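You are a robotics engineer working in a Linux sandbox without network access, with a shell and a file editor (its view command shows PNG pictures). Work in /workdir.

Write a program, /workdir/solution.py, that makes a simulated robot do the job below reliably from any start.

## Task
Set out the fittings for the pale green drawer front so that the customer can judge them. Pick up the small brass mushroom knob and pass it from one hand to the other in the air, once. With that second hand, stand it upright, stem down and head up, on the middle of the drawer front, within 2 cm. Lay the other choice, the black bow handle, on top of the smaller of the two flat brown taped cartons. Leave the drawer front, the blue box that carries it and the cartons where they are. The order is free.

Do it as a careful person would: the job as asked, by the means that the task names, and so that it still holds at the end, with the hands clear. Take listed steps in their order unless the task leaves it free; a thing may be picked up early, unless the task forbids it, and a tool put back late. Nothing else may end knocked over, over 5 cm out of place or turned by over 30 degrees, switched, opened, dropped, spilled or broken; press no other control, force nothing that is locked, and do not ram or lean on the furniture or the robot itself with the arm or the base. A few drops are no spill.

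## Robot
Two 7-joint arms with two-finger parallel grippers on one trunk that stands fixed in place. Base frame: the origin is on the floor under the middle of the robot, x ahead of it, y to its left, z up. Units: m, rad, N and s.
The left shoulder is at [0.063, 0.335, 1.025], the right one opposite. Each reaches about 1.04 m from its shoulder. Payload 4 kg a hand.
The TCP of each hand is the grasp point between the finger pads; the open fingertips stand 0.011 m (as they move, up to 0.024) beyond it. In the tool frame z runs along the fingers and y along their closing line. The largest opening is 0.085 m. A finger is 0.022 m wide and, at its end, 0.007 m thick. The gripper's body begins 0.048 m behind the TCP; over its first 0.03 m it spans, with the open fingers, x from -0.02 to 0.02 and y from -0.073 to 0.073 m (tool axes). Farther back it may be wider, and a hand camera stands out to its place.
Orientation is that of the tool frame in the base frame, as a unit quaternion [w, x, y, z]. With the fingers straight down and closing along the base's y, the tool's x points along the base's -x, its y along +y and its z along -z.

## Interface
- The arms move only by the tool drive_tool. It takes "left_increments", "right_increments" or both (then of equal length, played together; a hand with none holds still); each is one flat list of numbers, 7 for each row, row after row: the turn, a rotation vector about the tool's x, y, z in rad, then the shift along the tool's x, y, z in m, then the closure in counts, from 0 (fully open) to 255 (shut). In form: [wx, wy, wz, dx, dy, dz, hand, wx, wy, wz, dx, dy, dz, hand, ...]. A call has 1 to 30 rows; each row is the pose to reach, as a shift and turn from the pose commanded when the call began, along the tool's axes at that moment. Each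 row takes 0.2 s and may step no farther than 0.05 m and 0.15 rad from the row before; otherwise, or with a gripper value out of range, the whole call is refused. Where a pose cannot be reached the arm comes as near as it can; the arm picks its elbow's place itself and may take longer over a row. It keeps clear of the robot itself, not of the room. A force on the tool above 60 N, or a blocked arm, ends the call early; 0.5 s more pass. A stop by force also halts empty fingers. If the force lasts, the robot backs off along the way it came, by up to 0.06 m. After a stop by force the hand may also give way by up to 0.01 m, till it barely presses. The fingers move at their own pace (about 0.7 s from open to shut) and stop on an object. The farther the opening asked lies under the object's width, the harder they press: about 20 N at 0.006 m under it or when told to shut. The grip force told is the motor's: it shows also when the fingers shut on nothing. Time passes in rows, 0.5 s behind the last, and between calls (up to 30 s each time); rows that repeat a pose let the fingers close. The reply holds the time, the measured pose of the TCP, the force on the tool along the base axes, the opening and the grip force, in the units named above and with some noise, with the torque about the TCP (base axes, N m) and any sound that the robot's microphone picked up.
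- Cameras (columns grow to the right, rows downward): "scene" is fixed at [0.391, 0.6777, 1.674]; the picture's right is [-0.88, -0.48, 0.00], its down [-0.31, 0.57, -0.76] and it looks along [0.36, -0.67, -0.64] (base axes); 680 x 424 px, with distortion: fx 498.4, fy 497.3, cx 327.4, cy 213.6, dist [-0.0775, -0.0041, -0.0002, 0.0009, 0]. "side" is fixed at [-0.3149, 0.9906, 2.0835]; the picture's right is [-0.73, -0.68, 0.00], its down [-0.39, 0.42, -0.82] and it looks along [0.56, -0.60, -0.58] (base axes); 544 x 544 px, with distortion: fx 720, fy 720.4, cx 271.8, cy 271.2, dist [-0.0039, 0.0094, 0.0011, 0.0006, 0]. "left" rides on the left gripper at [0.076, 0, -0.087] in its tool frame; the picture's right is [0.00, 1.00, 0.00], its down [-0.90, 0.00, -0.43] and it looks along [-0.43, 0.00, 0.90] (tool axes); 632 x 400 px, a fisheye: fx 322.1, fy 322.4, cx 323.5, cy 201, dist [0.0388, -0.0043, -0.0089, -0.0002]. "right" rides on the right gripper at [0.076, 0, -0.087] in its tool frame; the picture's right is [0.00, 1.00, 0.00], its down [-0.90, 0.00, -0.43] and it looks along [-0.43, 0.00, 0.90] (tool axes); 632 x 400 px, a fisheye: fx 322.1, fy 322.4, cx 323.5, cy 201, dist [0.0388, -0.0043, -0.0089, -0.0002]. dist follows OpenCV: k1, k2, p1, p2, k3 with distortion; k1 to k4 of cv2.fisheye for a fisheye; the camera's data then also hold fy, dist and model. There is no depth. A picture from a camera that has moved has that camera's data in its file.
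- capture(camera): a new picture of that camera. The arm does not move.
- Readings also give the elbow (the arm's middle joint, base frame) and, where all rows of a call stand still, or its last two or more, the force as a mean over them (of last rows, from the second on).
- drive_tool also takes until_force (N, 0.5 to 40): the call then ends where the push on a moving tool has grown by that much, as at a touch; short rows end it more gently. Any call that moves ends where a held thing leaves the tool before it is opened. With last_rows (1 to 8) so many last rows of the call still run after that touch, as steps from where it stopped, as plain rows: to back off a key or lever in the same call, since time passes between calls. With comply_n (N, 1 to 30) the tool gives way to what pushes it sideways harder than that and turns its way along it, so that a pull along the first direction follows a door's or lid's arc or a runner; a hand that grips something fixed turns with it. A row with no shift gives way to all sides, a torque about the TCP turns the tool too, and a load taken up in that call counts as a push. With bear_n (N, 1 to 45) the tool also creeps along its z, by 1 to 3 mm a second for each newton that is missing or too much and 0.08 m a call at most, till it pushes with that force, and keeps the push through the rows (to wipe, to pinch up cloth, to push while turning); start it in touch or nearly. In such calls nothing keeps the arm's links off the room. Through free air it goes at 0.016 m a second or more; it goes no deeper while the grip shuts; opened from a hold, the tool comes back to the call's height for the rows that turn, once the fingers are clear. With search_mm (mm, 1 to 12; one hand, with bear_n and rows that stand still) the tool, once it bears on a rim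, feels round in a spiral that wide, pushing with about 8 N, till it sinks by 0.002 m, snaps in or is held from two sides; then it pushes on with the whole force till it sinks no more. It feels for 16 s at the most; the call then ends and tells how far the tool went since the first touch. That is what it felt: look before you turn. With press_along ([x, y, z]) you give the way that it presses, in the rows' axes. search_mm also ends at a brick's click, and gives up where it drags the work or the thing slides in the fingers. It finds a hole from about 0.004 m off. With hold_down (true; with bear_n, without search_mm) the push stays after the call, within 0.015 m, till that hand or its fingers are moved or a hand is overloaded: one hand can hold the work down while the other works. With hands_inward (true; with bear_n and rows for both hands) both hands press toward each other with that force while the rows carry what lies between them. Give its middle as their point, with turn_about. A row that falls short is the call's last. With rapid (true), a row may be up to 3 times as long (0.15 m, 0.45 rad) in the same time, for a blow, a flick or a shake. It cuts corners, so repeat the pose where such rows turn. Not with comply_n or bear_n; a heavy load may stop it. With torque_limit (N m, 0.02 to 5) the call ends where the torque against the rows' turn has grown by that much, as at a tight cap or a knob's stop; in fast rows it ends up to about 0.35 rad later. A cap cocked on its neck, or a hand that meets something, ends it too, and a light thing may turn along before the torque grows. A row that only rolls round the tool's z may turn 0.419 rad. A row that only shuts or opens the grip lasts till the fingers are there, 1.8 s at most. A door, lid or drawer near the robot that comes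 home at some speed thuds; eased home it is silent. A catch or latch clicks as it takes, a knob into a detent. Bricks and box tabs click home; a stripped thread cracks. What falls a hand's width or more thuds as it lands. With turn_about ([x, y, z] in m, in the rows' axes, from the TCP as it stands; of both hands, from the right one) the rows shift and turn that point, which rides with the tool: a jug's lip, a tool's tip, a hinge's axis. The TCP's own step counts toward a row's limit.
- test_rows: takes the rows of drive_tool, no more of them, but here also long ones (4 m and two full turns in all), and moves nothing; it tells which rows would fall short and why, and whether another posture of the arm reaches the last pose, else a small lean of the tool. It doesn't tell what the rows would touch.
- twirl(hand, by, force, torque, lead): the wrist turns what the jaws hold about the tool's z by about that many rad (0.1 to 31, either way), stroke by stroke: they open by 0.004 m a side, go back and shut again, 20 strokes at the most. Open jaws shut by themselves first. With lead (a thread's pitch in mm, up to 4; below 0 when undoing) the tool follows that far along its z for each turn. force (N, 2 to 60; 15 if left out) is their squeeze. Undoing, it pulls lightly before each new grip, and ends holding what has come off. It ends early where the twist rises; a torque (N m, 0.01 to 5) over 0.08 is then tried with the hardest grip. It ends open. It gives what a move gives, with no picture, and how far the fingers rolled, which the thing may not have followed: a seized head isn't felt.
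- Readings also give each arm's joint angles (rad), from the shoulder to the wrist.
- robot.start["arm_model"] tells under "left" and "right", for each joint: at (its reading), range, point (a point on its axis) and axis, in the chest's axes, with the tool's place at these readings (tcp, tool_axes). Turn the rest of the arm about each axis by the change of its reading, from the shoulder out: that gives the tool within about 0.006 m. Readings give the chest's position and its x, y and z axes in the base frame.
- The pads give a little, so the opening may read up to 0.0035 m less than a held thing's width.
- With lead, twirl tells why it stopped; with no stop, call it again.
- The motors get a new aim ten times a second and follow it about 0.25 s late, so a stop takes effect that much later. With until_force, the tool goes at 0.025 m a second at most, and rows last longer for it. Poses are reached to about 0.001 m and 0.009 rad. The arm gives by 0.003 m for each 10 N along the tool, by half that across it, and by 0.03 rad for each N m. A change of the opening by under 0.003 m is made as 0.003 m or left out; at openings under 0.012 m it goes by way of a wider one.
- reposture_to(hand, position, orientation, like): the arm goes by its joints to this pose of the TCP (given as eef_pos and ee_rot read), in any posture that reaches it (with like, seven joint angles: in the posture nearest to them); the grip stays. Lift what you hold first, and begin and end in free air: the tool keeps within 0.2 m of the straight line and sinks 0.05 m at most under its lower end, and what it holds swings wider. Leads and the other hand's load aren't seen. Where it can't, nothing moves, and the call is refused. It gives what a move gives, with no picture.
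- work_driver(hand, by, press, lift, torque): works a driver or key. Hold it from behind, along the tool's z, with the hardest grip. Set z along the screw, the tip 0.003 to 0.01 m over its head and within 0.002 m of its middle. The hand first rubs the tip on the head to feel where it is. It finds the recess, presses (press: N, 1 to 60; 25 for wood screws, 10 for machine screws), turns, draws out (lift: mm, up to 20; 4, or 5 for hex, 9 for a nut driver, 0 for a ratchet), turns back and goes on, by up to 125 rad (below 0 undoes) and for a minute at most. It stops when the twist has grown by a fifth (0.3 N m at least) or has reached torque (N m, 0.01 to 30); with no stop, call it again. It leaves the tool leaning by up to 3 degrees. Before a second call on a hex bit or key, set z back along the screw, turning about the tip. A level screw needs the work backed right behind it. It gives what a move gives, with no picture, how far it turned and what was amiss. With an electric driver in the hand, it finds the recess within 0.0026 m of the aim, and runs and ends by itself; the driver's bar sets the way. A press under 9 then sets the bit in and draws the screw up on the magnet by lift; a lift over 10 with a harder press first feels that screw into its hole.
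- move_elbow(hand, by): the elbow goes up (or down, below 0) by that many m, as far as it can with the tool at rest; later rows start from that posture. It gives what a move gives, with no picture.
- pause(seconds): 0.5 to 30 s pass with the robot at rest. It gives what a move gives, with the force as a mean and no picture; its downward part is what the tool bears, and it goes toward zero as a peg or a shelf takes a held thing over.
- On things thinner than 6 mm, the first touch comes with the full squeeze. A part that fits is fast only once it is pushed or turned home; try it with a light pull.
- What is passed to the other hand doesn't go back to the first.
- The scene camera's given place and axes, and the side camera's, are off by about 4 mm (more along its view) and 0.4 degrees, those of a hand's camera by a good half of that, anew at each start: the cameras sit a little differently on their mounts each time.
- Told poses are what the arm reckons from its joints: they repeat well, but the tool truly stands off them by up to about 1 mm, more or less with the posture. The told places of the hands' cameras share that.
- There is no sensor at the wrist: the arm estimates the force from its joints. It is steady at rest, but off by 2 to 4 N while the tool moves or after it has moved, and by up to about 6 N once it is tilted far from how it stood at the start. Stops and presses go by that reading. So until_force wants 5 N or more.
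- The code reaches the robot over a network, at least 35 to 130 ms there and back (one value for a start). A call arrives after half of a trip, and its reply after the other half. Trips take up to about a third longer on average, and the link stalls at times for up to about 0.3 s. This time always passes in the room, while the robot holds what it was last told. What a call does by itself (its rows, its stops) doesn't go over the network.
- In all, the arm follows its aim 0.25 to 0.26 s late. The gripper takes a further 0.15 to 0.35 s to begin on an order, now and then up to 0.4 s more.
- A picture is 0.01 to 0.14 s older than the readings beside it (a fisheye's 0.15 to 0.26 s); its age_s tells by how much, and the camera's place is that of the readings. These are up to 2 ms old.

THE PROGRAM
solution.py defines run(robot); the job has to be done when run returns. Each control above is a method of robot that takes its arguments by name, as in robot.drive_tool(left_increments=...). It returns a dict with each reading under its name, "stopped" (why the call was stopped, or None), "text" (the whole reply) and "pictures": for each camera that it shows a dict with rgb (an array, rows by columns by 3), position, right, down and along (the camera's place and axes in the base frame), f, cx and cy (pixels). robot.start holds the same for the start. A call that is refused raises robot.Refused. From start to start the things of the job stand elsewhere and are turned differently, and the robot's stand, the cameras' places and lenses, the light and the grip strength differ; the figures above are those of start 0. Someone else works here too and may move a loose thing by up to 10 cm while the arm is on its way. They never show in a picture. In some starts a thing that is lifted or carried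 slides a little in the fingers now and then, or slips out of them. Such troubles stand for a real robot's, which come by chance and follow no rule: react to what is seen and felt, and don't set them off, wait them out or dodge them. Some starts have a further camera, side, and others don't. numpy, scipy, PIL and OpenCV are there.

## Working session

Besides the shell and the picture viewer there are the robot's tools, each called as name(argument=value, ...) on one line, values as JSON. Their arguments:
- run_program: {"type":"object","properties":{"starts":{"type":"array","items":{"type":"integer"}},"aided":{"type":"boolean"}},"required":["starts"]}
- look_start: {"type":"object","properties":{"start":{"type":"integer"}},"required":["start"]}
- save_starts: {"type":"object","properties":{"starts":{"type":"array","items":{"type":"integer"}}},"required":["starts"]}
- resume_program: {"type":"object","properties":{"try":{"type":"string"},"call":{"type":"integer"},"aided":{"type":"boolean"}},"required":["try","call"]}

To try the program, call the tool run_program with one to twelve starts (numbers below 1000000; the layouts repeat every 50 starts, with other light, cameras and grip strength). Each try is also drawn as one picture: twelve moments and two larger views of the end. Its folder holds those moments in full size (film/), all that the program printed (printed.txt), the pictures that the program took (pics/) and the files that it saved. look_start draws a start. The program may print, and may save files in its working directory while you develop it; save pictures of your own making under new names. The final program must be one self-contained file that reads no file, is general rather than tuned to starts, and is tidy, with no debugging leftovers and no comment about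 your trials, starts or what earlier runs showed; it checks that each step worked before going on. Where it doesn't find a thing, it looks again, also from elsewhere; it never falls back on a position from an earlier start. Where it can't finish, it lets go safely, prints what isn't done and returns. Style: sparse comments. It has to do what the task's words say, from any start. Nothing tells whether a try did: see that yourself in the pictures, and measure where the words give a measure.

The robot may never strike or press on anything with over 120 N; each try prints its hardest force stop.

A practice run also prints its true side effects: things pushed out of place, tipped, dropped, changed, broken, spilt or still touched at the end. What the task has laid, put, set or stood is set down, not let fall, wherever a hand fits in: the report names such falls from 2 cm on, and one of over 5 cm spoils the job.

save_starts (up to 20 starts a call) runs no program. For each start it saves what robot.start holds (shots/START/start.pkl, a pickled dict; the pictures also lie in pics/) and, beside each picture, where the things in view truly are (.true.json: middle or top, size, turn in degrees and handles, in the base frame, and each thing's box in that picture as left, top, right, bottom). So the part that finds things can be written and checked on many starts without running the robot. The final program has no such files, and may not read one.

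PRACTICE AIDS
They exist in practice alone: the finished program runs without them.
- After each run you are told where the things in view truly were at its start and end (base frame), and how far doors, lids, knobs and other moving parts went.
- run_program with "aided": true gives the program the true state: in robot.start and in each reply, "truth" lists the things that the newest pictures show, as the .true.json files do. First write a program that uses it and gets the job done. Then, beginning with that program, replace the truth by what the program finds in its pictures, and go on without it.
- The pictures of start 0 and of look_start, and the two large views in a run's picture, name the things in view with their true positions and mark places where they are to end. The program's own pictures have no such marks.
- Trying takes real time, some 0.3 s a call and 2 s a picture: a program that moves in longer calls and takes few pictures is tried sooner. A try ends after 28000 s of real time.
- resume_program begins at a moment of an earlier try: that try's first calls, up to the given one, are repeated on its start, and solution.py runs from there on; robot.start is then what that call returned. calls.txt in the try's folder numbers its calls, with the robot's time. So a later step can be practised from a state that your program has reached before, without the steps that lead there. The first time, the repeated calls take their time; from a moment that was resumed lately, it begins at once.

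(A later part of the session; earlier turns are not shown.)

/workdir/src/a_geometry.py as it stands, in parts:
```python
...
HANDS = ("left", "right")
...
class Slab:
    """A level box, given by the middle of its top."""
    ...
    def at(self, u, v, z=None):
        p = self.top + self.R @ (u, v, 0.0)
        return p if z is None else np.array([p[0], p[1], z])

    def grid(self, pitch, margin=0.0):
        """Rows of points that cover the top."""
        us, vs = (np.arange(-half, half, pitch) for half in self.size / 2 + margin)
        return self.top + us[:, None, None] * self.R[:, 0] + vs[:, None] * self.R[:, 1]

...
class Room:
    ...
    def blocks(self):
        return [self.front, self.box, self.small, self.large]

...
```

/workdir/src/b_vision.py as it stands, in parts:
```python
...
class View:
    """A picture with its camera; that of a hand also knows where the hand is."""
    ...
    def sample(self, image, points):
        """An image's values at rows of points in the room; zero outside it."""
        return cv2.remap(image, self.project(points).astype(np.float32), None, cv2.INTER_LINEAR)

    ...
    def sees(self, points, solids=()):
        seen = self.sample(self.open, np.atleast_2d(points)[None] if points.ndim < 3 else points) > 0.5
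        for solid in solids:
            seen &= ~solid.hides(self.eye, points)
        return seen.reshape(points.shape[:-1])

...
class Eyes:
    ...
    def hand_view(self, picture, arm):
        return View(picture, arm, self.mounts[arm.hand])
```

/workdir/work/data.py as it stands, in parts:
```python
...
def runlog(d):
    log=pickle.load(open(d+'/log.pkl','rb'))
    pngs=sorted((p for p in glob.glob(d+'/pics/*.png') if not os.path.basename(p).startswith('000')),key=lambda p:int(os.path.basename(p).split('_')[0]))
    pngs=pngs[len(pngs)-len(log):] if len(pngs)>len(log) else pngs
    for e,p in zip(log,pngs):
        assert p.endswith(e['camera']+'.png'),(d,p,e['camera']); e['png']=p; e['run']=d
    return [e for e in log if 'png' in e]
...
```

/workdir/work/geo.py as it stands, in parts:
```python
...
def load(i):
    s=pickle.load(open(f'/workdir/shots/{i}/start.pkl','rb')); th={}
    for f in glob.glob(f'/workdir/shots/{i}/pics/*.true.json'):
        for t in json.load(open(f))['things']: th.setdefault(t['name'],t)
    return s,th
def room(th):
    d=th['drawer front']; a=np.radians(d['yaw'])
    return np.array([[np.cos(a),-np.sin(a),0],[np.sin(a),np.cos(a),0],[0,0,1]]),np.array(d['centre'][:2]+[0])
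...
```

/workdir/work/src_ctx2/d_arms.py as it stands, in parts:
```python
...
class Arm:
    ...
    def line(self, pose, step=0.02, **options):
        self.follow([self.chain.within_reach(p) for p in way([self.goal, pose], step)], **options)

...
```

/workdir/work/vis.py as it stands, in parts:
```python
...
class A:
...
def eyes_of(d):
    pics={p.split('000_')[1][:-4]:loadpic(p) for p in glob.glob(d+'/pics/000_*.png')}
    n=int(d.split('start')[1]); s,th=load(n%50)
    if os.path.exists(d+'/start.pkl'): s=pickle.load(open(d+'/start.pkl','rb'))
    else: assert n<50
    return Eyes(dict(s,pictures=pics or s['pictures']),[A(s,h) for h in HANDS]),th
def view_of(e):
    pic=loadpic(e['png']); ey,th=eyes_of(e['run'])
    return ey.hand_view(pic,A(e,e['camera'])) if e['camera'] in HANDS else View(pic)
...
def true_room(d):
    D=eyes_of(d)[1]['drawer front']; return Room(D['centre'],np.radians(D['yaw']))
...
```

```bash
cd /workdir && cat src/d_arms.py src/e_job.py work/devlog.py
```

```text
# Motion

OPENINGS = (0.0, 0.0084, 0.018, 0.0319, 0.042, 0.0519, 0.0693, 0.0853)
CLOSURES = (255, 230, 200, 160, 130, 100, 50, 0)


class Arm:
    """One arm with its hand: what it was told, what it reads and what it holds."""

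    def __init__(self, robot, hand):
        self.robot, self.hand, self.chain = robot, hand, Chain(robot.start, hand)
        self.other, self.load, self.closure = None, None, 0
        self.read(robot.start)
        self.goal = self.pose

    def read(self, reply):
        w, x, y, z = reply[self.hand + "_ee_rot"]
        self.pose = Pose(np.array(reply[self.hand + "_eef_pos"]), Rotation.from_quat([x, y, z, w]).as_matrix())
        self.joints = np.array(reply[self.hand + "_joint angles"])
        self.width = reply[self.hand + "_gripper_width"]

    def holds(self):
        return self.closure == 255 and self.width > 0.004

    def drive(self, poses, **options):
        """Plays one row for each pose; tells why the arm stopped early, if it did."""
        for first in range(0, len(poses), 30):
            part, (p, R) = poses[first:first + 30], self.goal
            rows = [float(x) for pose in part for x in (*rotvec(R.T @ pose.R), *(R.T @ (pose.p - p)), self.closure)]
            reply = self.robot.drive_tool(**{self.hand + "_increments": rows}, **options)
            self.read(reply)
            self.goal = self.pose if reply["stopped"] else part[-1]
            if reply["stopped"]:
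                self.read(self.robot.pause(seconds=0.8))
                return reply["stopped"]
        distance, angle = apart(self.goal, self.pose)
        if distance > 0.012 or angle > 0.07:
            self.goal = self.pose
            return "the arm fell short"
        return None

    def follow(self, poses, **options):
        if reason := self.drive(poses + poses[-1:], **options):
            raise Setback(f"{self.hand} hand: {reason}")

    def line(self, pose, step=0.02, **options):
        self.follow([self.chain.within_reach(p) for p in way([self.goal, pose], step)], **options)

    def touch(self, pose, force, step=0.002):
        """Creeps to a pose, or till something is in the way; tells how far off it ended."""
        self.drive(way([self.goal, pose], step) + [pose], until_force=force)
        return apart(self.goal, pose)[0]

    def jaws(self, width):
        self.closure = int(round(np.interp(width, OPENINGS, CLOSURES)))
        self.load = None
        self.drive([self.goal])
        if width and abs(self.width - width) > 0.004:
            self.drive([self.goal] * 3)

    def grip(self, least, most):
        self.jaws(0)
        self.drive([self.goal] * 2)
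        return least < self.width < most

    def span(self):
        return round(float(np.clip(self.width, 0.002, 0.085)), 3)

    def body(self, pose, joints):
        """Points on the hand and the arm, and how thick it is round them."""
        hand, links = pose.p + hand_points(self.span())[1][::5] @ pose.R.T, self.chain.links(joints)
        return np.vstack([hand, links]), np.r_[np.full(len(hand), 0.005), np.full(len(links), 0.048)]

    def is_free(self, room, path):
        """Whether hand, load and arm keep off the room and the other arm along a path."""
        start, goal = self.goal, path[-1]
        ends = [(end, room.gap(end, self.span(), self.load) - 0.002) for end in (start, goal)]
        for pose in path[len(path) // 2::-1] + path[len(path) // 2:]:
            margin = min([0.017] + [gap + 0.12 * apart(pose, end)[0] for end, gap in ends])
            if self.chain.stretch(pose) < 0.29 or room.gap(pose, self.span(), self.load) < margin:
                return False
        points, thickness = self.other.body(self.other.goal, self.other.joints)
        joints, between_arms = self.joints, []
        for pose in [start] + path:
            joints, error = self.chain.track(joints, pose, 6)
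            if error > 0.004 or room.distance(self.chain.links(joints), 0.08) < 0.062:
                return False
            own, own_thickness = self.body(pose, joints)
            between_arms.append((cdist(own, points) - thickness - own_thickness[:, None]).min())
        return min(between_arms) > min(0.03, between_arms[0] - 0.003, between_arms[-1] - 0.003)

    def routes(self, room, goal):
        """Lists of corner poses that lead to the goal: the short ones first and, with a load, the low ones."""
        start, found = self.goal, []
        shares = ((0, 1), (0.3, 0.7), (0.5, 0.5), (0, 0.6), (0.4, 1))
        for rise, share, back, early in product((0, 0.02, 0.045, 0.08, 0.13, 0.2), shares, (0, 0.1, 0.2), (False, True)):
            corners = []
            for pose, turned in zip(blend(start, goal, share), blend(start, goal, (0.6, 1) if early else share)):
                p = pose.p - back * level(self.chain.bearing(pose.p))
                corners.append(Pose(np.array([p[0], p[1], max(start.p[2], goal.p[2]) + rise]), turned.R))
            found.append([start, *corners, goal])

        def cost(corners):
            points = np.vstack([np.linspace(a.p, b.p, 5) for a, b in zip(corners, corners[1:])])
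            falls = 0 if self.load is None else np.array([min(p[2] - room.height_under(p), 0.3) for p in points[1:]])
            turning = sum(apart(a, b)[1] for a, b in zip(corners, corners[1:]))
            return (np.linalg.norm(np.diff(points, axis=0), axis=1) * (1 + 12 * falls)).sum() + 0.02 * turning

        return sorted([[start, goal]] + found, key=cost)

    def route(self, room, goal):
        for corners in self.routes(room, goal)[:120]:
            corners = [self.chain.within_reach(c) for c in corners]
            path = [self.chain.within_reach(p) for p in way(corners, 0.03 if self.load is None else 0.018)]
            if self.is_free(room, path):
                return path
        return None

    def travel(self, room, goal):
        if max(apart(self.goal, goal)) < 0.001:
            return
        path = self.route(room, goal)
        if path is None:
            self.rest(room)
            path = self.route(room, goal)
        if path is None:
            raise Setback(f"{self.hand} hand: no free way")
        self.follow(path)

    def rest_pose(self, yaw):
        azimuth = yaw + np.sign(self.chain.shoulder[1]) * 0.15
        return Pose(self.chain.shoulder + 0.42 * level(azimuth) + 0.28 * UP, aim(azimuth, np.radians(32)))

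    def unwind(self, pose):
        """Goes through free air to a pose, into an elbow-up posture."""
        x, y, z, w = Rotation.from_matrix(pose.R).as_quat().tolist()
        reply = self.robot.reposture_to(hand=self.hand, position=pose.p.tolist(), orientation=[w, x, y, z],
                                        like=self.chain.posture(pose).tolist())
        self.read(reply)
        self.goal = self.pose
        if reply["stopped"]:
            raise Setback(f"{self.hand} hand: {reply['stopped']}")

    def rest(self, room):
        pose = self.rest_pose(room.small.yaw)
        if max(apart(self.goal, pose)) > 0.02:
            path = self.route(room, pose)
            if path is None:
                clear = backed(self.goal, 0.04)
                above = shifted(clear, max(0.0, FRONT_TOP + 0.15 - clear.p[2]) * UP)
                self.drive([self.chain.within_reach(p) for p in way([self.goal, clear, above], 0.012)])
            else:
                self.follow(path)
        twist = abs(wrapped(self.joints - self.chain.posture(pose))).max()
        if twist > 0.6 or max(apart(self.goal, pose)) > 0.02:
            self.unwind(pose)


# The job


class Job:
    def __init__(self, robot):
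        self.robot = robot
        self.arms = left, right = [Arm(robot, hand) for hand in HANDS]
        left.other, right.other = right, left
        self.eyes = Eyes(robot.start)
        self.room = None
        self.last_seen = {}
        self.giver, self.passed, self.held = None, False, None

    def look(self, arm):
        picture = self.robot.capture(camera=arm.hand)["pictures"][arm.hand]
        return self.eyes.hand_view(picture, arm.hand, arm.pose, arm.width)

    def fixed_views(self):
        for camera in self.eyes.fixed:
            yield View(self.robot.capture(camera=camera)["pictures"][camera])

    def look_at(self, arm, target, **wishes):
        pose = plan_view(self.room, arm.chain, target, **wishes)
        if pose is None:
            raise Setback(f"{arm.hand} hand: no place to look from")
        self.go(arm, pose)
        return self.look(arm)

    def go(self, arm, pose):
        """Travels to a pose; an idle other arm makes way first."""
        if not arm.other.holds():
            arm.other.rest(self.room)
        arm.travel(self.room, pose)

    def nearer_arm(self, point):
        return min(self.arms, key=lambda arm: np.linalg.norm(point - arm.chain.shoulder))

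    def survey(self):
        """Finds the drawer front and the cartons."""
        for arm in self.arms:
            arm.unwind(arm.rest_pose(0))
        self.room = find_room([*self.fixed_views(), *map(self.look, self.arms)])
        if self.room is None:
            raise Setback("the drawer front was not found")
        for arm in self.arms:
            arm.rest(self.room)

    def search(self, name, spot):
        """Looks for a thing where it was last seen and then everywhere it may have gone."""
        room = self.room
        self.room.loose.pop(name, None)

        def views():
            if name in self.last_seen:
                yield self.look_at(self.nearer_arm(self.last_seen[name]), self.last_seen[name])
            yield from map(self.look, self.arms)
            yield from self.fixed_views()

        for view in views():
            if thing := spot(view, room):
                self.note(name, thing)
                return thing
        raise Setback(f"the {name} was not found")

    def note(self, name, thing):
        self.last_seen[name] = thing[0]
        self.room.loose[name] = footprint(thing)

    def close_in(self, arm, name, thing, pose, jaws, measure):
        """Brings the open fingers round a thing, looking on the way; gives the thing as last seen."""
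        arm.jaws(jaws)
        self.go(arm, arm.chain.within_reach(backed(pose, 0.07)))
        del self.room.loose[name]
        for back in (0.03, 0.0, None):
            seen = measure(self.look(arm), self.room, thing)
            if seen is None and back is None:
                break
            if seen is None:
                raise Setback(f"the {name} is not where it was")
            self.last_seen[name] = seen[0]
            shift, twist = displacement(thing, seen)
            if np.linalg.norm(shift) > 0.015 or abs(twist) > 0.2:
                raise Setback(f"the {name} has moved")
            spin = turn(UP, twist)
            pose, thing = Pose(seen[0] + spin @ (pose.p - thing[0]), spin @ pose.R), seen
            if back:
                arm.line(backed(pose, back), 0.01)
            elif back == 0 or np.linalg.norm(shift) > 0.001:
                if arm.touch(pose, 12, 0.004) > 0.004:
                    raise Setback(f"the fingers met something on the way to the {name}")
        return thing

    def release(self, arm, jaws):
        arm.jaws(jaws)
        near, far = backed(arm.goal, 0.03), backed(arm.goal, 0.07)
        arm.drive([arm.chain.within_reach(p) for p in way([arm.goal, near], 0.006) + way([near, far], 0.015) + [far]])

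    def back_off(self):
        """After a setback, empty hands open and leave what they are close to."""
        for arm in self.arms:
            if not arm.holds():
                if arm.width < KNOB_JAWS - 0.004:
                    arm.jaws(KNOB_JAWS)
                if self.room and self.room.gap(arm.goal, arm.span()) < 0.04:
                    arm.drive([arm.chain.within_reach(p) for p in way([arm.goal, backed(arm.goal, 0.06)], 0.01)])

    def persist(self, step, tries):
        for _ in range(tries):
            try:
                if step():
                    return True
            except (Setback, self.robot.Refused) as setback:
                print("Setback:", setback)
                self.back_off()
        return False

    # The handle

    def handle_is_laid(self, handle):
        points = handle_points(handle)
        return abs(points[:, 2].min() - SMALL_TOP) < 0.006 and self.room.small.inset(points).min() > 0

    def handle_step(self):
        arm = next((arm for arm in self.arms if arm.holds()), None)
        if arm is None:
            handle = self.search("handle", spot_handle)
            if self.handle_is_laid(handle):
                return True
            arm = self.pick_handle(handle)
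        self.lay_handle(arm)
        return False

    def pick_handle(self, handle):
        room, near = self.room, self.nearer_arm(handle.bar)
        del room.loose["handle"]
        for arm in (near, near.other):
            if plan := plan_handle_pick(room, arm.chain, handle):
                break
        else:
            raise Setback("the handle is out of reach")
        self.note("handle", handle)
        handle = self.close_in(arm, "handle", handle, plan[1], HANDLE_JAWS, fit_handle)
        if not arm.grip(0.005, 0.016):
            arm.jaws(HANDLE_JAWS)
            raise Setback("the grip on the handle failed")
        self.held = handle_in_tool(handle, arm.pose)
        arm.load = handle_points(self.held)
        arm.line(shifted(arm.goal, 0.025 * UP), 0.006)
        return arm

    def lay_handle(self, arm):
        room = self.room
        plan = plan_laying(room, arm.chain, self.held, room.small, free_spots(room, room.small, 0.03, 0.015))
        plan = plan or plan_laying(room, arm.chain, self.held, room.counter, handy_spots(room, arm.chain), 10)
        if plan is None:
            raise Setback("no place for the handle is within reach")
        try:
            self.go(arm, arm.chain.within_reach(shifted(plan[1], 0.025 * UP)))
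            arm.line(shifted(plan[1], 0.008 * UP), 0.006)
            arm.touch(shifted(plan[1], -0.0005 * UP), 6)
        finally:
            self.last_seen["handle"] = self.below(arm)
        self.release(arm, 0.03)

    def below(self, arm):
        point = arm.pose.p + 0.015 * arm.pose.R[:, 2]
        return np.r_[point[:2], max(self.room.height_under(point), COUNTER_TOP) + 0.01]

    # The knob

    def knob_stands(self, knob):
        offset = self.room.front.local(knob.head)
        return knob.axis[2] > 0.95 and abs(offset[2] - 0.02) < 0.008 and np.linalg.norm(offset[:2]) < 0.017

    def knob_step(self):
        arm = self.giver and (self.giver.other if self.passed else self.giver)
        if arm is None or not arm.holds():
            knob = self.search("knob", spot_knob)
            if self.passed and self.knob_stands(knob):
                return True
            arm = self.pick_knob(arm, knob)
        try:
            self.check_hold(arm)
            if not self.passed and abs(self.held.axis[2]) > 0.996:
                self.pass_knob()
            elif self.passed and (pose := plan_on_front(self.room, arm.chain, self.held)):
                self.set_down(arm, pose)
            else:
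                order = ("upright", "lying", "inverted") if self.passed else ("upright", "inverted", "lying")
                pose = plan_put_down(self.room, arm.chain, self.held, arm.pose.p, order)
                if pose is None:
                    raise Setback("no place for the knob is within reach")
                self.set_down(arm, pose)
        except Setback:
            self.last_seen["knob"] = self.below(self.giver.other if self.passed else self.giver)
            raise
        return False

    def pick_knob(self, arm, knob):
        room = self.room
        if arm is None:
            arm = self.giver = self.nearer_arm(knob.head)
        del room.loose["knob"]
        plan = plan_knob_pick(room, arm.chain, knob, taker_wish if self.passed else giver_wish)
        if plan is None:
            raise Setback("the knob is out of reach")
        self.note("knob", knob)
        knob = self.close_in(arm, "knob", knob, plan[1], KNOB_JAWS, fit_knob)
        if not arm.grip(0.022 if is_lying(knob) else 0.027, 0.036):
            arm.jaws(KNOB_JAWS)
            raise Setback("the grip on the knob failed")
        self.held = knob_in_tool(knob, arm.pose)
        arm.load = knob_points(self.held)
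        arm.line(shifted(arm.goal, 0.015 * UP), 0.004)
        return arm

    def check_hold(self, arm):
        """Measures how the knob sits in the fingers now."""
        if not arm.holds():
            raise Setback("the knob has slipped out")
        self.held = fit_held_knob(self.look(arm), self.held) or self.held
        arm.load = knob_points(self.held)

    def set_down(self, arm, pose):
        planned = self.held
        self.go(arm, arm.chain.within_reach(shifted(pose, 0.015 * UP)))
        self.check_hold(arm)
        if np.linalg.norm(planned.head - self.held.head) > 0.003 or planned.axis @ self.held.axis < 0.996:
            return
        pose = shifted(pose, pose.R @ (planned.head - self.held.head))
        arm.line(shifted(pose, 0.005 * UP), 0.004)
        arm.touch(pose, 6)
        self.last_seen["knob"] = knob_in_room(self.held, arm.pose).head
        self.release(arm, KNOB_JAWS)

    def pass_knob(self):
        giver, taker, room = self.giver, self.giver.other, self.room
        plan = plan_pass(room, giver.chain, taker.chain, UP * np.sign(self.held.axis[2]))
        if plan is None:
            raise Setback("the hands can't meet")
        pose, side = plan
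        taker.jaws(PASS_JAWS)
        self.go(giver, pose)
        taker.travel(room, backed(taker_pose(giver.pose, self.held, side), 0.09))
        self.check_hold(giver)
        if abs(self.held.axis[2]) < 0.996:
            return
        meeting = taker_pose(giver.pose, self.held, side)
        taker.line(backed(meeting, 0.035), 0.012)
        self.look(taker)
        if taker.touch(meeting, 8, 0.004) > 0.003 or not taker.grip(0.028, 0.034):
            self.release(taker, PASS_JAWS)
            raise Setback("the second hand did not get hold of the knob")
        self.look(taker)
        self.held = knob_in_tool(knob_in_room(self.held, giver.pose), taker.pose)
        taker.load, self.passed = knob_points(self.held), True
        self.release(giver, 0.04)
        giver.rest(room)

    def finish(self):
        for arm in self.arms:
            arm.rest(self.room)


def run(robot):
    job = Job(robot)
    job.survey()
    print("handle", job.persist(job.handle_step, 10))
    print("knob", job.persist(job.knob_step, 14))
    job.finish()


# DEV: logging
import pickle as _pickle, time as _time, traceback as _tb, sys as _sys
ALL = {}
class _Spy:
    def __init__(s, robot):
        s.r = robot; s.start = robot.start; s.Refused = robot.Refused; s.state = dict(robot.start); s.log = []; s.n = 0; s.t = _time.process_time()
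        s.took(robot.start)
    def took(s, r):
        if "truth" in r and "pictures" in r and r["pictures"]:
            if "TRUTH" in globals(): TRUTH.clear(); TRUTH.update({t["name"]: t for t in r["truth"]})
            ALL.update({t["name"]: t for t in r["truth"]})
    def __getattr__(s, name):
        def call(**kw):
            cpu = _time.process_time() - s.t
            try: r = getattr(s.r, name)(**kw)
            finally: s.t = _time.process_time()
            s.n += 1; s.took(r); s.state.update({k: v for k, v in r.items() if k != "pictures"})
            who = "<".join(f.name for f in _tb.extract_stack()[::-1][1:7] if f.name not in ("drive", "follow", "persist", "run", "_run", "<genexpr>", "views", "<module>"))
            if name == "capture":
                keep = {k: v for k, v in s.state.items() if k.endswith(("_eef_pos", "_ee_rot", "_gripper_width", "joint angles"))}
                s.log.append(dict(keep, n=s.n, camera=kw["camera"], who=who, truth=r.get("truth")))
                _pickle.dump(s.log, open("log.pkl", "wb"))
                print(s.n, "capture", kw["camera"], who, "cpu %.1f" % cpu if cpu > .5 else "")
            elif name != "pause":
                h = kw.get("hand") or ("left" if "left_increments" in kw else "right")
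                rows = len(kw.get(h + "_increments", [])) // 7
                odd = [k for k in r if "reach" in k or "sound" in k or "heard" in k]
                print(s.n, "t%.0f" % r["clock"], h[0].upper(), who, rows, np.round(r[h + "_eef_pos"], 3).tolist(), "q", np.round(r[h + "_joint angles"], 1).tolist(), "w%.1f" % (1e3 * r[h + "_gripper_width"]), "F", r[h + "_ft_force"], (r["stopped"] or "")[:70], [(k, r[k]) for k in odd] or "", "cpu %.1f" % cpu if cpu > .5 else "")
            return r
        return call
_run = run
def run(robot): _run(_Spy(robot))
```

resume_program(try="010_start12", call=109, aided=true)

```text
start 12: the program crashed; ended at 178 s after 1 calls; force stops 0; side effects: front knob is still touched; picture: runs/011_start12/film.png
truly, at the start (base frame, m): brass knob middle [0.875, 0.509, 0.988], turned -160.0 degrees; drawer front middle [0.77, 0.28, 1.058], turned 0.0 degrees; bow handle middle [0.817, -0.353, 0.876], turned 95.0 degrees; runner kit carton middle [0.808, 0.297, 0.947], turned -90.0 degrees
truly, at the end (base frame, m): brass knob middle [0.77, 0.281, 1.095], turned 132.0 degrees; drawer front middle [0.77, 0.28, 1.058], turned 0.0 degrees; bow handle middle [0.809, 0.096, 0.981], turned -169.0 degrees; runner kit carton middle [0.808, 0.297, 0.947], turned -90.0 degrees; lunch box lid middle [0.787, 0.28, 1.042], turned to -0.0 degrees (shut 0.0, open 105.0); lunch box middle [0.79, 0.28, 0.996], turned -90.0 degrees; flat pack carton middle [0.768, 0.333, 0.895], turned -89.0 degrees
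truly, parts that move: lunch box lid turns from 0 (shut) to 105 (open) degrees: -0 at the start, -0 to -0 on the way, -0 at the end; oven mode dial turns from 0 (shut) to 120 (open) degrees: 0 at the start, 0 to 0 on the way, 0 at the end
Traceback (most recent call last):
  File "solution.py", line 535, in run
    r = robot.capture(camera="right"); arm.read(r); arm.goal = home = arm.pose
                                       ~~~~~~~~^^^
  File "solution.py", line 391, in read
    w, x, y, z = reply[self.hand + "_ee_rot"]
                 ~~~~~^^^^^^^^^^^^^^^^^^^^^^^
KeyError: 'right_ee_rot'
```

```bash
cd /workdir && sed -i 's/r = robot.capture(camera="right"); arm.read(r); arm.goal = home = arm.pose/r = robot.pause(seconds=0.5); arm.read(r); arm.goal = home = arm.pose/; s/        r = robot.capture(camera="right")$/        r = robot.pause(seconds=0.5); r.update(robot.capture(camera="right"))/' work/probe.py && cat src/a_geometry.py src/d_arms.py work/probe.py > solution.py && cat work/probe.py
```

```text
def run(robot):
    arm = Arm.__new__(Arm); arm.robot = robot; arm.hand = "right"; arm.closure = 255; arm.load = None
    r = robot.pause(seconds=0.5); arm.read(r); arm.goal = home = arm.pose
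    for dx, dy in [(0, 0), (12, 0), (8, 0), (4, 0), (-4, 0), (-8, 0), (0, 4), (0, 8), (0, -4), (0, -8), (0, 0)]:
        top = shifted(home, np.array([dx, dy, 0]) / 1000)
        arm.drive(way([arm.goal, top], 0.005) + [top])
        why = arm.drive(way([top, shifted(top, -0.018 * UP)], 0.002), until_force=6)
        r = robot.pause(seconds=0.5); r.update(robot.capture(camera="right"))
        t = {t["name"]: t for t in r["truth"]}
        print(dx, dy, "dz %.1f" % (1e3 * (arm.pose.p[2] - home.p[2])), r["right_ft_force"], t["brass knob"]["centre"], t["brass knob"]["foot_top_z"], t["brass knob"]["tilt"], t["drawer front"]["centre"], (why or "")[:40])
        arm.drive(way([arm.goal, top], 0.005) + [top])
        if not arm.holds(): break
```

resume_program(try="010_start12", call=109, aided=true)

```text
start 12: the program ran to its end; ended at 249 s after 58 calls; force stops 0; side effects: front knob is still touched; picture: runs/012_start12/film.png
truly, at the start (base frame, m): brass knob middle [0.875, 0.509, 0.988], turned -160.0 degrees; drawer front middle [0.77, 0.28, 1.058], turned 0.0 degrees; bow handle middle [0.817, -0.353, 0.876], turned 95.0 degrees; runner kit carton middle [0.808, 0.297, 0.947], turned -90.0 degrees
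truly, at the end (base frame, m): brass knob middle [0.77, 0.28, 1.096], turned 136.0 degrees; drawer front middle [0.77, 0.28, 1.058], turned 0.0 degrees; bow handle middle [0.809, 0.096, 0.981], turned -169.0 degrees; runner kit carton middle [0.808, 0.297, 0.947], turned -90.0 degrees; lunch box lid middle [0.788, 0.28, 1.042], turned to -0.0 degrees (shut 0.0, open 105.0); lunch box middle [0.79, 0.28, 0.996], turned -90.0 degrees; flat pack carton middle [0.768, 0.333, 0.895], turned -89.0 degrees
truly, parts that move: lunch box lid turns from 0 (shut) to 105 (open) degrees: -0 at the start, -0 to -0 on the way, -0 at the end
0 0 dz -8.1 [-2.2, -2.5, 0.9] [0.77, 0.281, 1.087] [1.074, 1.1] 0 [0.77, 0.281, 1.058] stopped in row 9 (right hand): the force
12 0 dz -14.8 [-1.6, -2.2, 3.9] [0.781, 0.281, 1.08] [1.067, 1.093] 0 [0.77, 0.28, 1.058] 
8 0 dz -14.9 [-1.0, -2.3, 4.5] [0.777, 0.281, 1.08] [1.067, 1.093] 0 [0.77, 0.28, 1.058] 
4 0 dz -15.0 [-0.3, -1.7, 4.4] [0.773, 0.281, 1.08] [1.067, 1.093] 0 [0.77, 0.28, 1.058] 
-4 0 dz -14.9 [-1.7, -3.2, 4.6] [0.765, 0.281, 1.08] [1.067, 1.093] 0 [0.77, 0.28, 1.058] 
-8 0 dz -14.9 [-2.3, -1.5, 5.8] [0.761, 0.28, 1.08] [1.067, 1.093] 0 [0.769, 0.28, 1.058] 
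0 4 dz -15.1 [-1.5, -1.6, 4.8] [0.769, 0.284, 1.08] [1.067, 1.093] 0 [0.769, 0.28, 1.058] 
0 8 dz -15.2 [-1.5, -1.3, 4.6] [0.769, 0.289, 1.08] [1.067, 1.093] 0 [0.769, 0.281, 1.058] 
0 -4 dz -15.2 [-2.4, -1.9, 5.1] [0.769, 0.276, 1.08] [1.067, 1.094] 0 [0.769, 0.281, 1.058] 
0 -8 dz -15.1 [-1.9, -1.7, 2.9] [0.769, 0.273, 1.08] [1.067, 1.093] 0 [0.769, 0.281, 1.058] 
0 0 dz -8.9 [-0.5, -1.7, 1.2] [0.769, 0.281, 1.087] [1.074, 1.1] 0 [0.769, 0.281, 1.058] stopped in row 9 (right hand): the force
```

```bash
cd /workdir && cat work/vis.py work/data.py work/t7.py && python3 - <<'E'
import json,glob,numpy as np
rows=[]
for s in range(50):
    T={}
    for f in glob.glob(f'shots/{s}/pics/*.true.json'):
        d=json.load(open(f))
        for t in (d if isinstance(d,list) else d['things']): T[t['name']]=t
    if s==0: print(T.keys(), T['runner kit carton'])
    f=T['drawer front']; c=T.get('runner kit carton')
    if c: 
        y=np.radians(f['yaw']) if 'yaw' in f else 0
        d=np.array(c['centre'])-f['centre']; rows.append([s,d[0]*np.cos(y)+d[1]*np.sin(y),-d[0]*np.sin(y)+d[1]*np.cos(y),d[2],c.get('yaw',0)-f.get('yaw',0)])
r=np.array(rows); print(len(r), r.min(0), r.max(0))
E
```

```text
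import sys,time; sys.path.insert(0,'/workdir/work')
from data import *
from geo import load
exec(open('/workdir/src/a_geometry.py').read()+open('/workdir/src/b_vision.py').read()+open('/workdir/src/c_plans.py').read())
np.set_printoptions(linewidth=200,suppress=True,precision=3)
class A:
    def __init__(s,r,h):
        w,x,y,z=r[h+'_ee_rot']; s.hand=h; s.pose=Pose(np.array(r[h+'_eef_pos']),Rotation.from_quat([x,y,z,w]).as_matrix()); s.width=r[h+'_gripper_width']
@lru_cache(None)
def eyes_of(d):
    pics={p.split('000_')[1][:-4]:loadpic(p) for p in glob.glob(d+'/pics/000_*.png')}
    n=int(d.split('start')[1]); s,th=load(n%50)
    if os.path.exists(d+'/start.pkl'): s=pickle.load(open(d+'/start.pkl','rb'))
    else: assert n<50
    return Eyes(dict(s,pictures=pics or s['pictures']),[A(s,h) for h in HANDS]),th
def view_of(e):
    pic=loadpic(e['png']); ey,th=eyes_of(e['run'])
    return ey.hand_view(pic,A(e,e['camera'])) if e['camera'] in HANDS else View(pic)
def thing(e,name):
    t=[t for t in e['truth'] or [] if t['name']==name]; return t[0] if t else None
def true_room(d):
    D=eyes_of(d)[1]['drawer front']; return Room(D['centre'],np.radians(D['yaw']))
def entries(*pats):
    return [e for p in pats for d in sorted(glob.glob('/workdir/runs/%s*'%p)) if os.path.exists(d+'/log.pkl') for e in runlog(d)]
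def crop(e,v,at,size,contours=(),px=210,text=''):
    im=cv2.imread(e['png']); c=v.project(at); h=v.pixels(size,at); sc=px/(2*h)
    M=np.array([[sc,0,px/2-sc*c[0]],[0,sc,px/2-sc*c[1]]]); im=cv2.warpAffine(im,M,(px,px),flags=cv2.INTER_CUBIC)
    im=np.clip(im*(1.0 if im.mean()>90 else 90/max(im.mean(),30)),0,255).astype(np.uint8)
    for ct in contours:
        for p,s in zip(v.project(ct.points),ct.sides): cv2.circle(im,tuple(np.rint((M@[*p,1])*16).astype(int).tolist()),12,(255,255,0) if s else (255,0,255),-1,cv2.LINE_AA,4)
    cv2.putText(im,'%s:%d %s'%(e['run'].split('runs/')[1].replace('_start','/'),e['n'],text),(2,12),0,.38,(0,255,255),1); return im
def true_handle(t):
    a=level(np.radians(t['yaw'])); n=np.cross(UP,a); return Handle(np.array(t['centre'])-.0115*n,a,n)
import sys; sys.path.insert(0,'/workdir/work')
import glob, pickle, os, cv2, numpy as np
from geo import loadpic
from mont import mont
def runlog(d):
    log=pickle.load(open(d+'/log.pkl','rb'))
    pngs=sorted((p for p in glob.glob(d+'/pics/*.png') if not os.path.basename(p).startswith('000')),key=lambda p:int(os.path.basename(p).split('_')[0]))
    pngs=pngs[len(pngs)-len(log):] if len(pngs)>len(log) else pngs
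    for e,p in zip(log,pngs):
        assert p.endswith(e['camera']+'.png'),(d,p,e['camera']); e['png']=p; e['run']=d
    return [e for e in log if 'png' in e]
def rundir(n): return glob.glob('/workdir/runs/%03d_*'%n)[0]
if __name__=='__main__':
    log={e['n']:e for e in runlog(rundir(int(sys.argv[1])))}; ims=[]
    for n in eval(sys.argv[2]):
        im=cv2.imread(log[n]['png']); cv2.putText(im,'%d %s'%(n,log[n]['camera']),(5,20),0,.7,(0,255,255),2); ims.append(im)
    c=int(sys.argv[3]) if len(sys.argv)>3 else 4
    mont(ims,c,'/workdir/work/m1.png',(474,300) if c>3 else None)
from vis import *
what=sys.argv[1]; ims=[]
for e in entries(*sys.argv[2:]):
    if 'check_hold' in e['who'] or 'pass_knob' in e['who']: continue
    if 'start1' in e['run'][-6:] and e['n']>127 or e['run'].endswith('start2') and e['n']>84: continue
    v=view_of(e); room=true_room(e['run']); t0=time.time(); t=thing(e,'brass knob' if what=='k' else 'bow handle')
    f=(spot_knob if what=='k' else spot_handle)(v,room); msg='none'; bad=False
    if f and t:
        if what=='k': c=f.head-.009*f.axis; msg='err %.1f tilt %d/%d'%(1e3*np.linalg.norm(c-t['centre']),np.degrees(np.arccos(f.axis[2])),t['tilt']); bad=np.linalg.norm(c-t['centre'])>.03 or (abs(np.degrees(np.arccos(f.axis[2]))-t['tilt'])>20 and np.linalg.norm(c-v.eye)<.4)
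        else: c=f.bar+.0115*f.posts; a=np.degrees(wrapped(heading(f.along)-np.radians(t['yaw']))); msg='err %.1f yaw %.1f'%(1e3*np.linalg.norm(c-t['centre']),a); bad=np.linalg.norm(c-t['centre'])>.03 or abs(a)>10
    elif f: msg='FALSE'; bad=True
    elif t and v.sees(np.array(t['centre']),room.blocks()): msg='MISS'; bad=True
    print(e['run'][-7:],e['n'],e['camera'],'r%.2f'%np.linalg.norm(t['centre']-v.eye) if t else '-',msg,'sup %.2f share %.2f y %.2f'%v.last,'t%.1f'%(time.time()-t0),'<<<' if bad else '')
dict_keys(['brass knob', 'drawer front', 'bow handle', 'runner kit carton']) {'name': 'runner kit carton', 'centre': [0.908, 0.097, 0.947], 'size': [0.58, 0.262, 0.055], 'yaw': -90.0, 'tilt': 0, 'foot_top_z': [0.92, 0.975], 'box': [186, 362, 447, 405]}
50 [ 0.00000000e+00  3.80000000e-02  1.69705627e-02 -1.11000000e-01
 -9.00000000e+01] [ 4.90000000e+01  3.81837662e-02  1.70000000e-02 -1.11000000e-01
 -8.90000000e+01]
```

View /workdir/start0/pics/000_side.png

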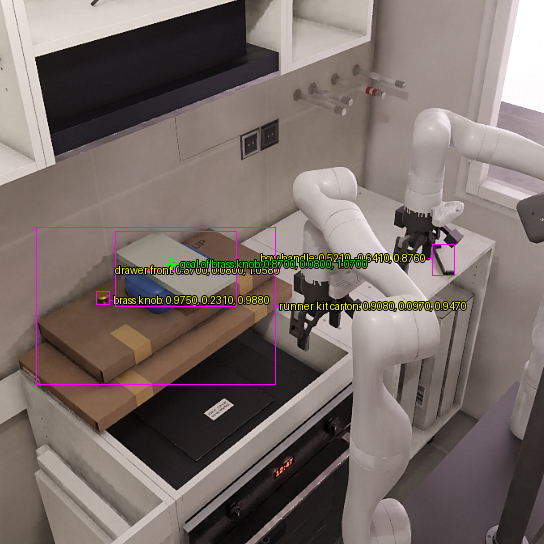

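```bash
cd /workdir/work && cat > t9.py <<'E'
from vis import *
# ortho views of the recess at several heights from different cameras
d='/workdir/runs/009_start0'
es=runlog(d); room=true_room(d)
print([(e['n'],e['camera'],e['who'][:18]) for e in es[:12]])
s,th=load(0)
views=[View(s['pictures']['side']),View(s['pictures']['scene'])]+[view_of(e) for e in es if e['camera'] in HANDS][:2]
ey=eyes_of(d)[0]
views+= [ey.hand_view(s['pictures'][h],A(s,h)) for h in HANDS]
for z in np.arange(.70,.88,.01):
    pts=Slab(room.front.at(-.27,.05,z),0,(.3,.6),0).grid(.003)
    g=[v.sample(v.log.mean(2),pts) for v in views]; m=[v.sees(pts,room.blocks()) for v in views]
    out=[]
    for i,j in ((0,1),(0,4),(1,4),(4,5),(0,5)):
        k=m[i]&m[j]
        a,b=[x-cv2.GaussianBlur(x,(0,0),6) for x in (g[i],g[j])]
        out.append(np.corrcoef(a[k],b[k])[0,1] if k.sum()>100 else 0)
    print('%.2f'%z,np.array(out))
rows=[]
for z in (.78,.87):
    pts=Slab(room.front.at(-.15,.05,z),0,(.7,.9),0).grid(.0025)[::-1,::-1]
    ims=[]
    for v in (views[0],views[1],views[4],views[5]):
        im=np.clip((np.exp(v.sample(v.log,pts))/255)**.6*255,0,255).astype(np.uint8)[...,::-1].copy()
        for u in np.arange(-.5,.2,.1): cv2.line(im,(0,int((.2-u)/.0025)),(10,int((.2-u)/.0025)),(0,255,255)); cv2.putText(im,'%.1f'%u,(12,int((.2-u)/.0025)),0,.3,(0,255,255))
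        for vv in np.arange(-.4,.5,.1): cv2.putText(im,'|%.1f'%vv,(int((.5-vv)/.0025),275),0,.3,(0,255,255))
        ims.append(im)
    rows.append(np.hstack(ims))
cv2.imwrite('m1.png',np.vstack(rows))
E
python3 t9.py
```

```text
[(3, 'scene', 'fixed_views<survey'), (4, 'side', 'fixed_views<survey'), (5, 'left', 'look<survey<_run_c'), (6, 'right', 'look<survey<_run_c'), (7, 'left', 'look<search<handle'), (10, 'right', 'look<close_in<pick'), (12, 'right', 'look<close_in<pick'), (15, 'right', 'look<look_at<searc'), (18, 'right', 'look<close_in<pick'), (20, 'right', 'look<close_in<pick'), (22, 'right', 'look<close_in<pick'), (29, 'right', 'look<look_at<searc')]
0.70 [ 0.257 -0.234 -0.092  0.734 -0.255]
0.71 [ 0.146 -0.193 -0.064  0.748 -0.214]
0.72 [-0.    -0.152 -0.004  0.752 -0.183]
0.73 [-0.03  -0.159  0.078  0.755 -0.196]
0.74 [ 0.026 -0.152  0.13   0.793 -0.199]
0.75 [ 0.077 -0.063  0.111  0.845 -0.125]
0.76 [0.143 0.043 0.04  0.837 0.016]
0.77 [ 0.174  0.142 -0.013  0.809  0.117]
0.78 [ 0.05   0.256 -0.071  0.768  0.185]
0.79 [-0.008  0.32  -0.119  0.733  0.266]
0.80 [-0.021  0.171 -0.13   0.669  0.092]
0.81 [-0.071  0.215 -0.104  0.634  0.064]
0.82 [-0.115  0.252 -0.009  0.596  0.092]
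0.83 [-0.074  0.28   0.126  0.561  0.155]
0.84 [0.053 0.319 0.283 0.524 0.2  ]
0.85 [0.245 0.38  0.348 0.487 0.244]
0.86 [0.363 0.455 0.238 0.523 0.313]
0.87 [0.223 0.51  0.119 0.546 0.391]
0.88 [0.086 0.54  0.025 0.527 0.415]
```

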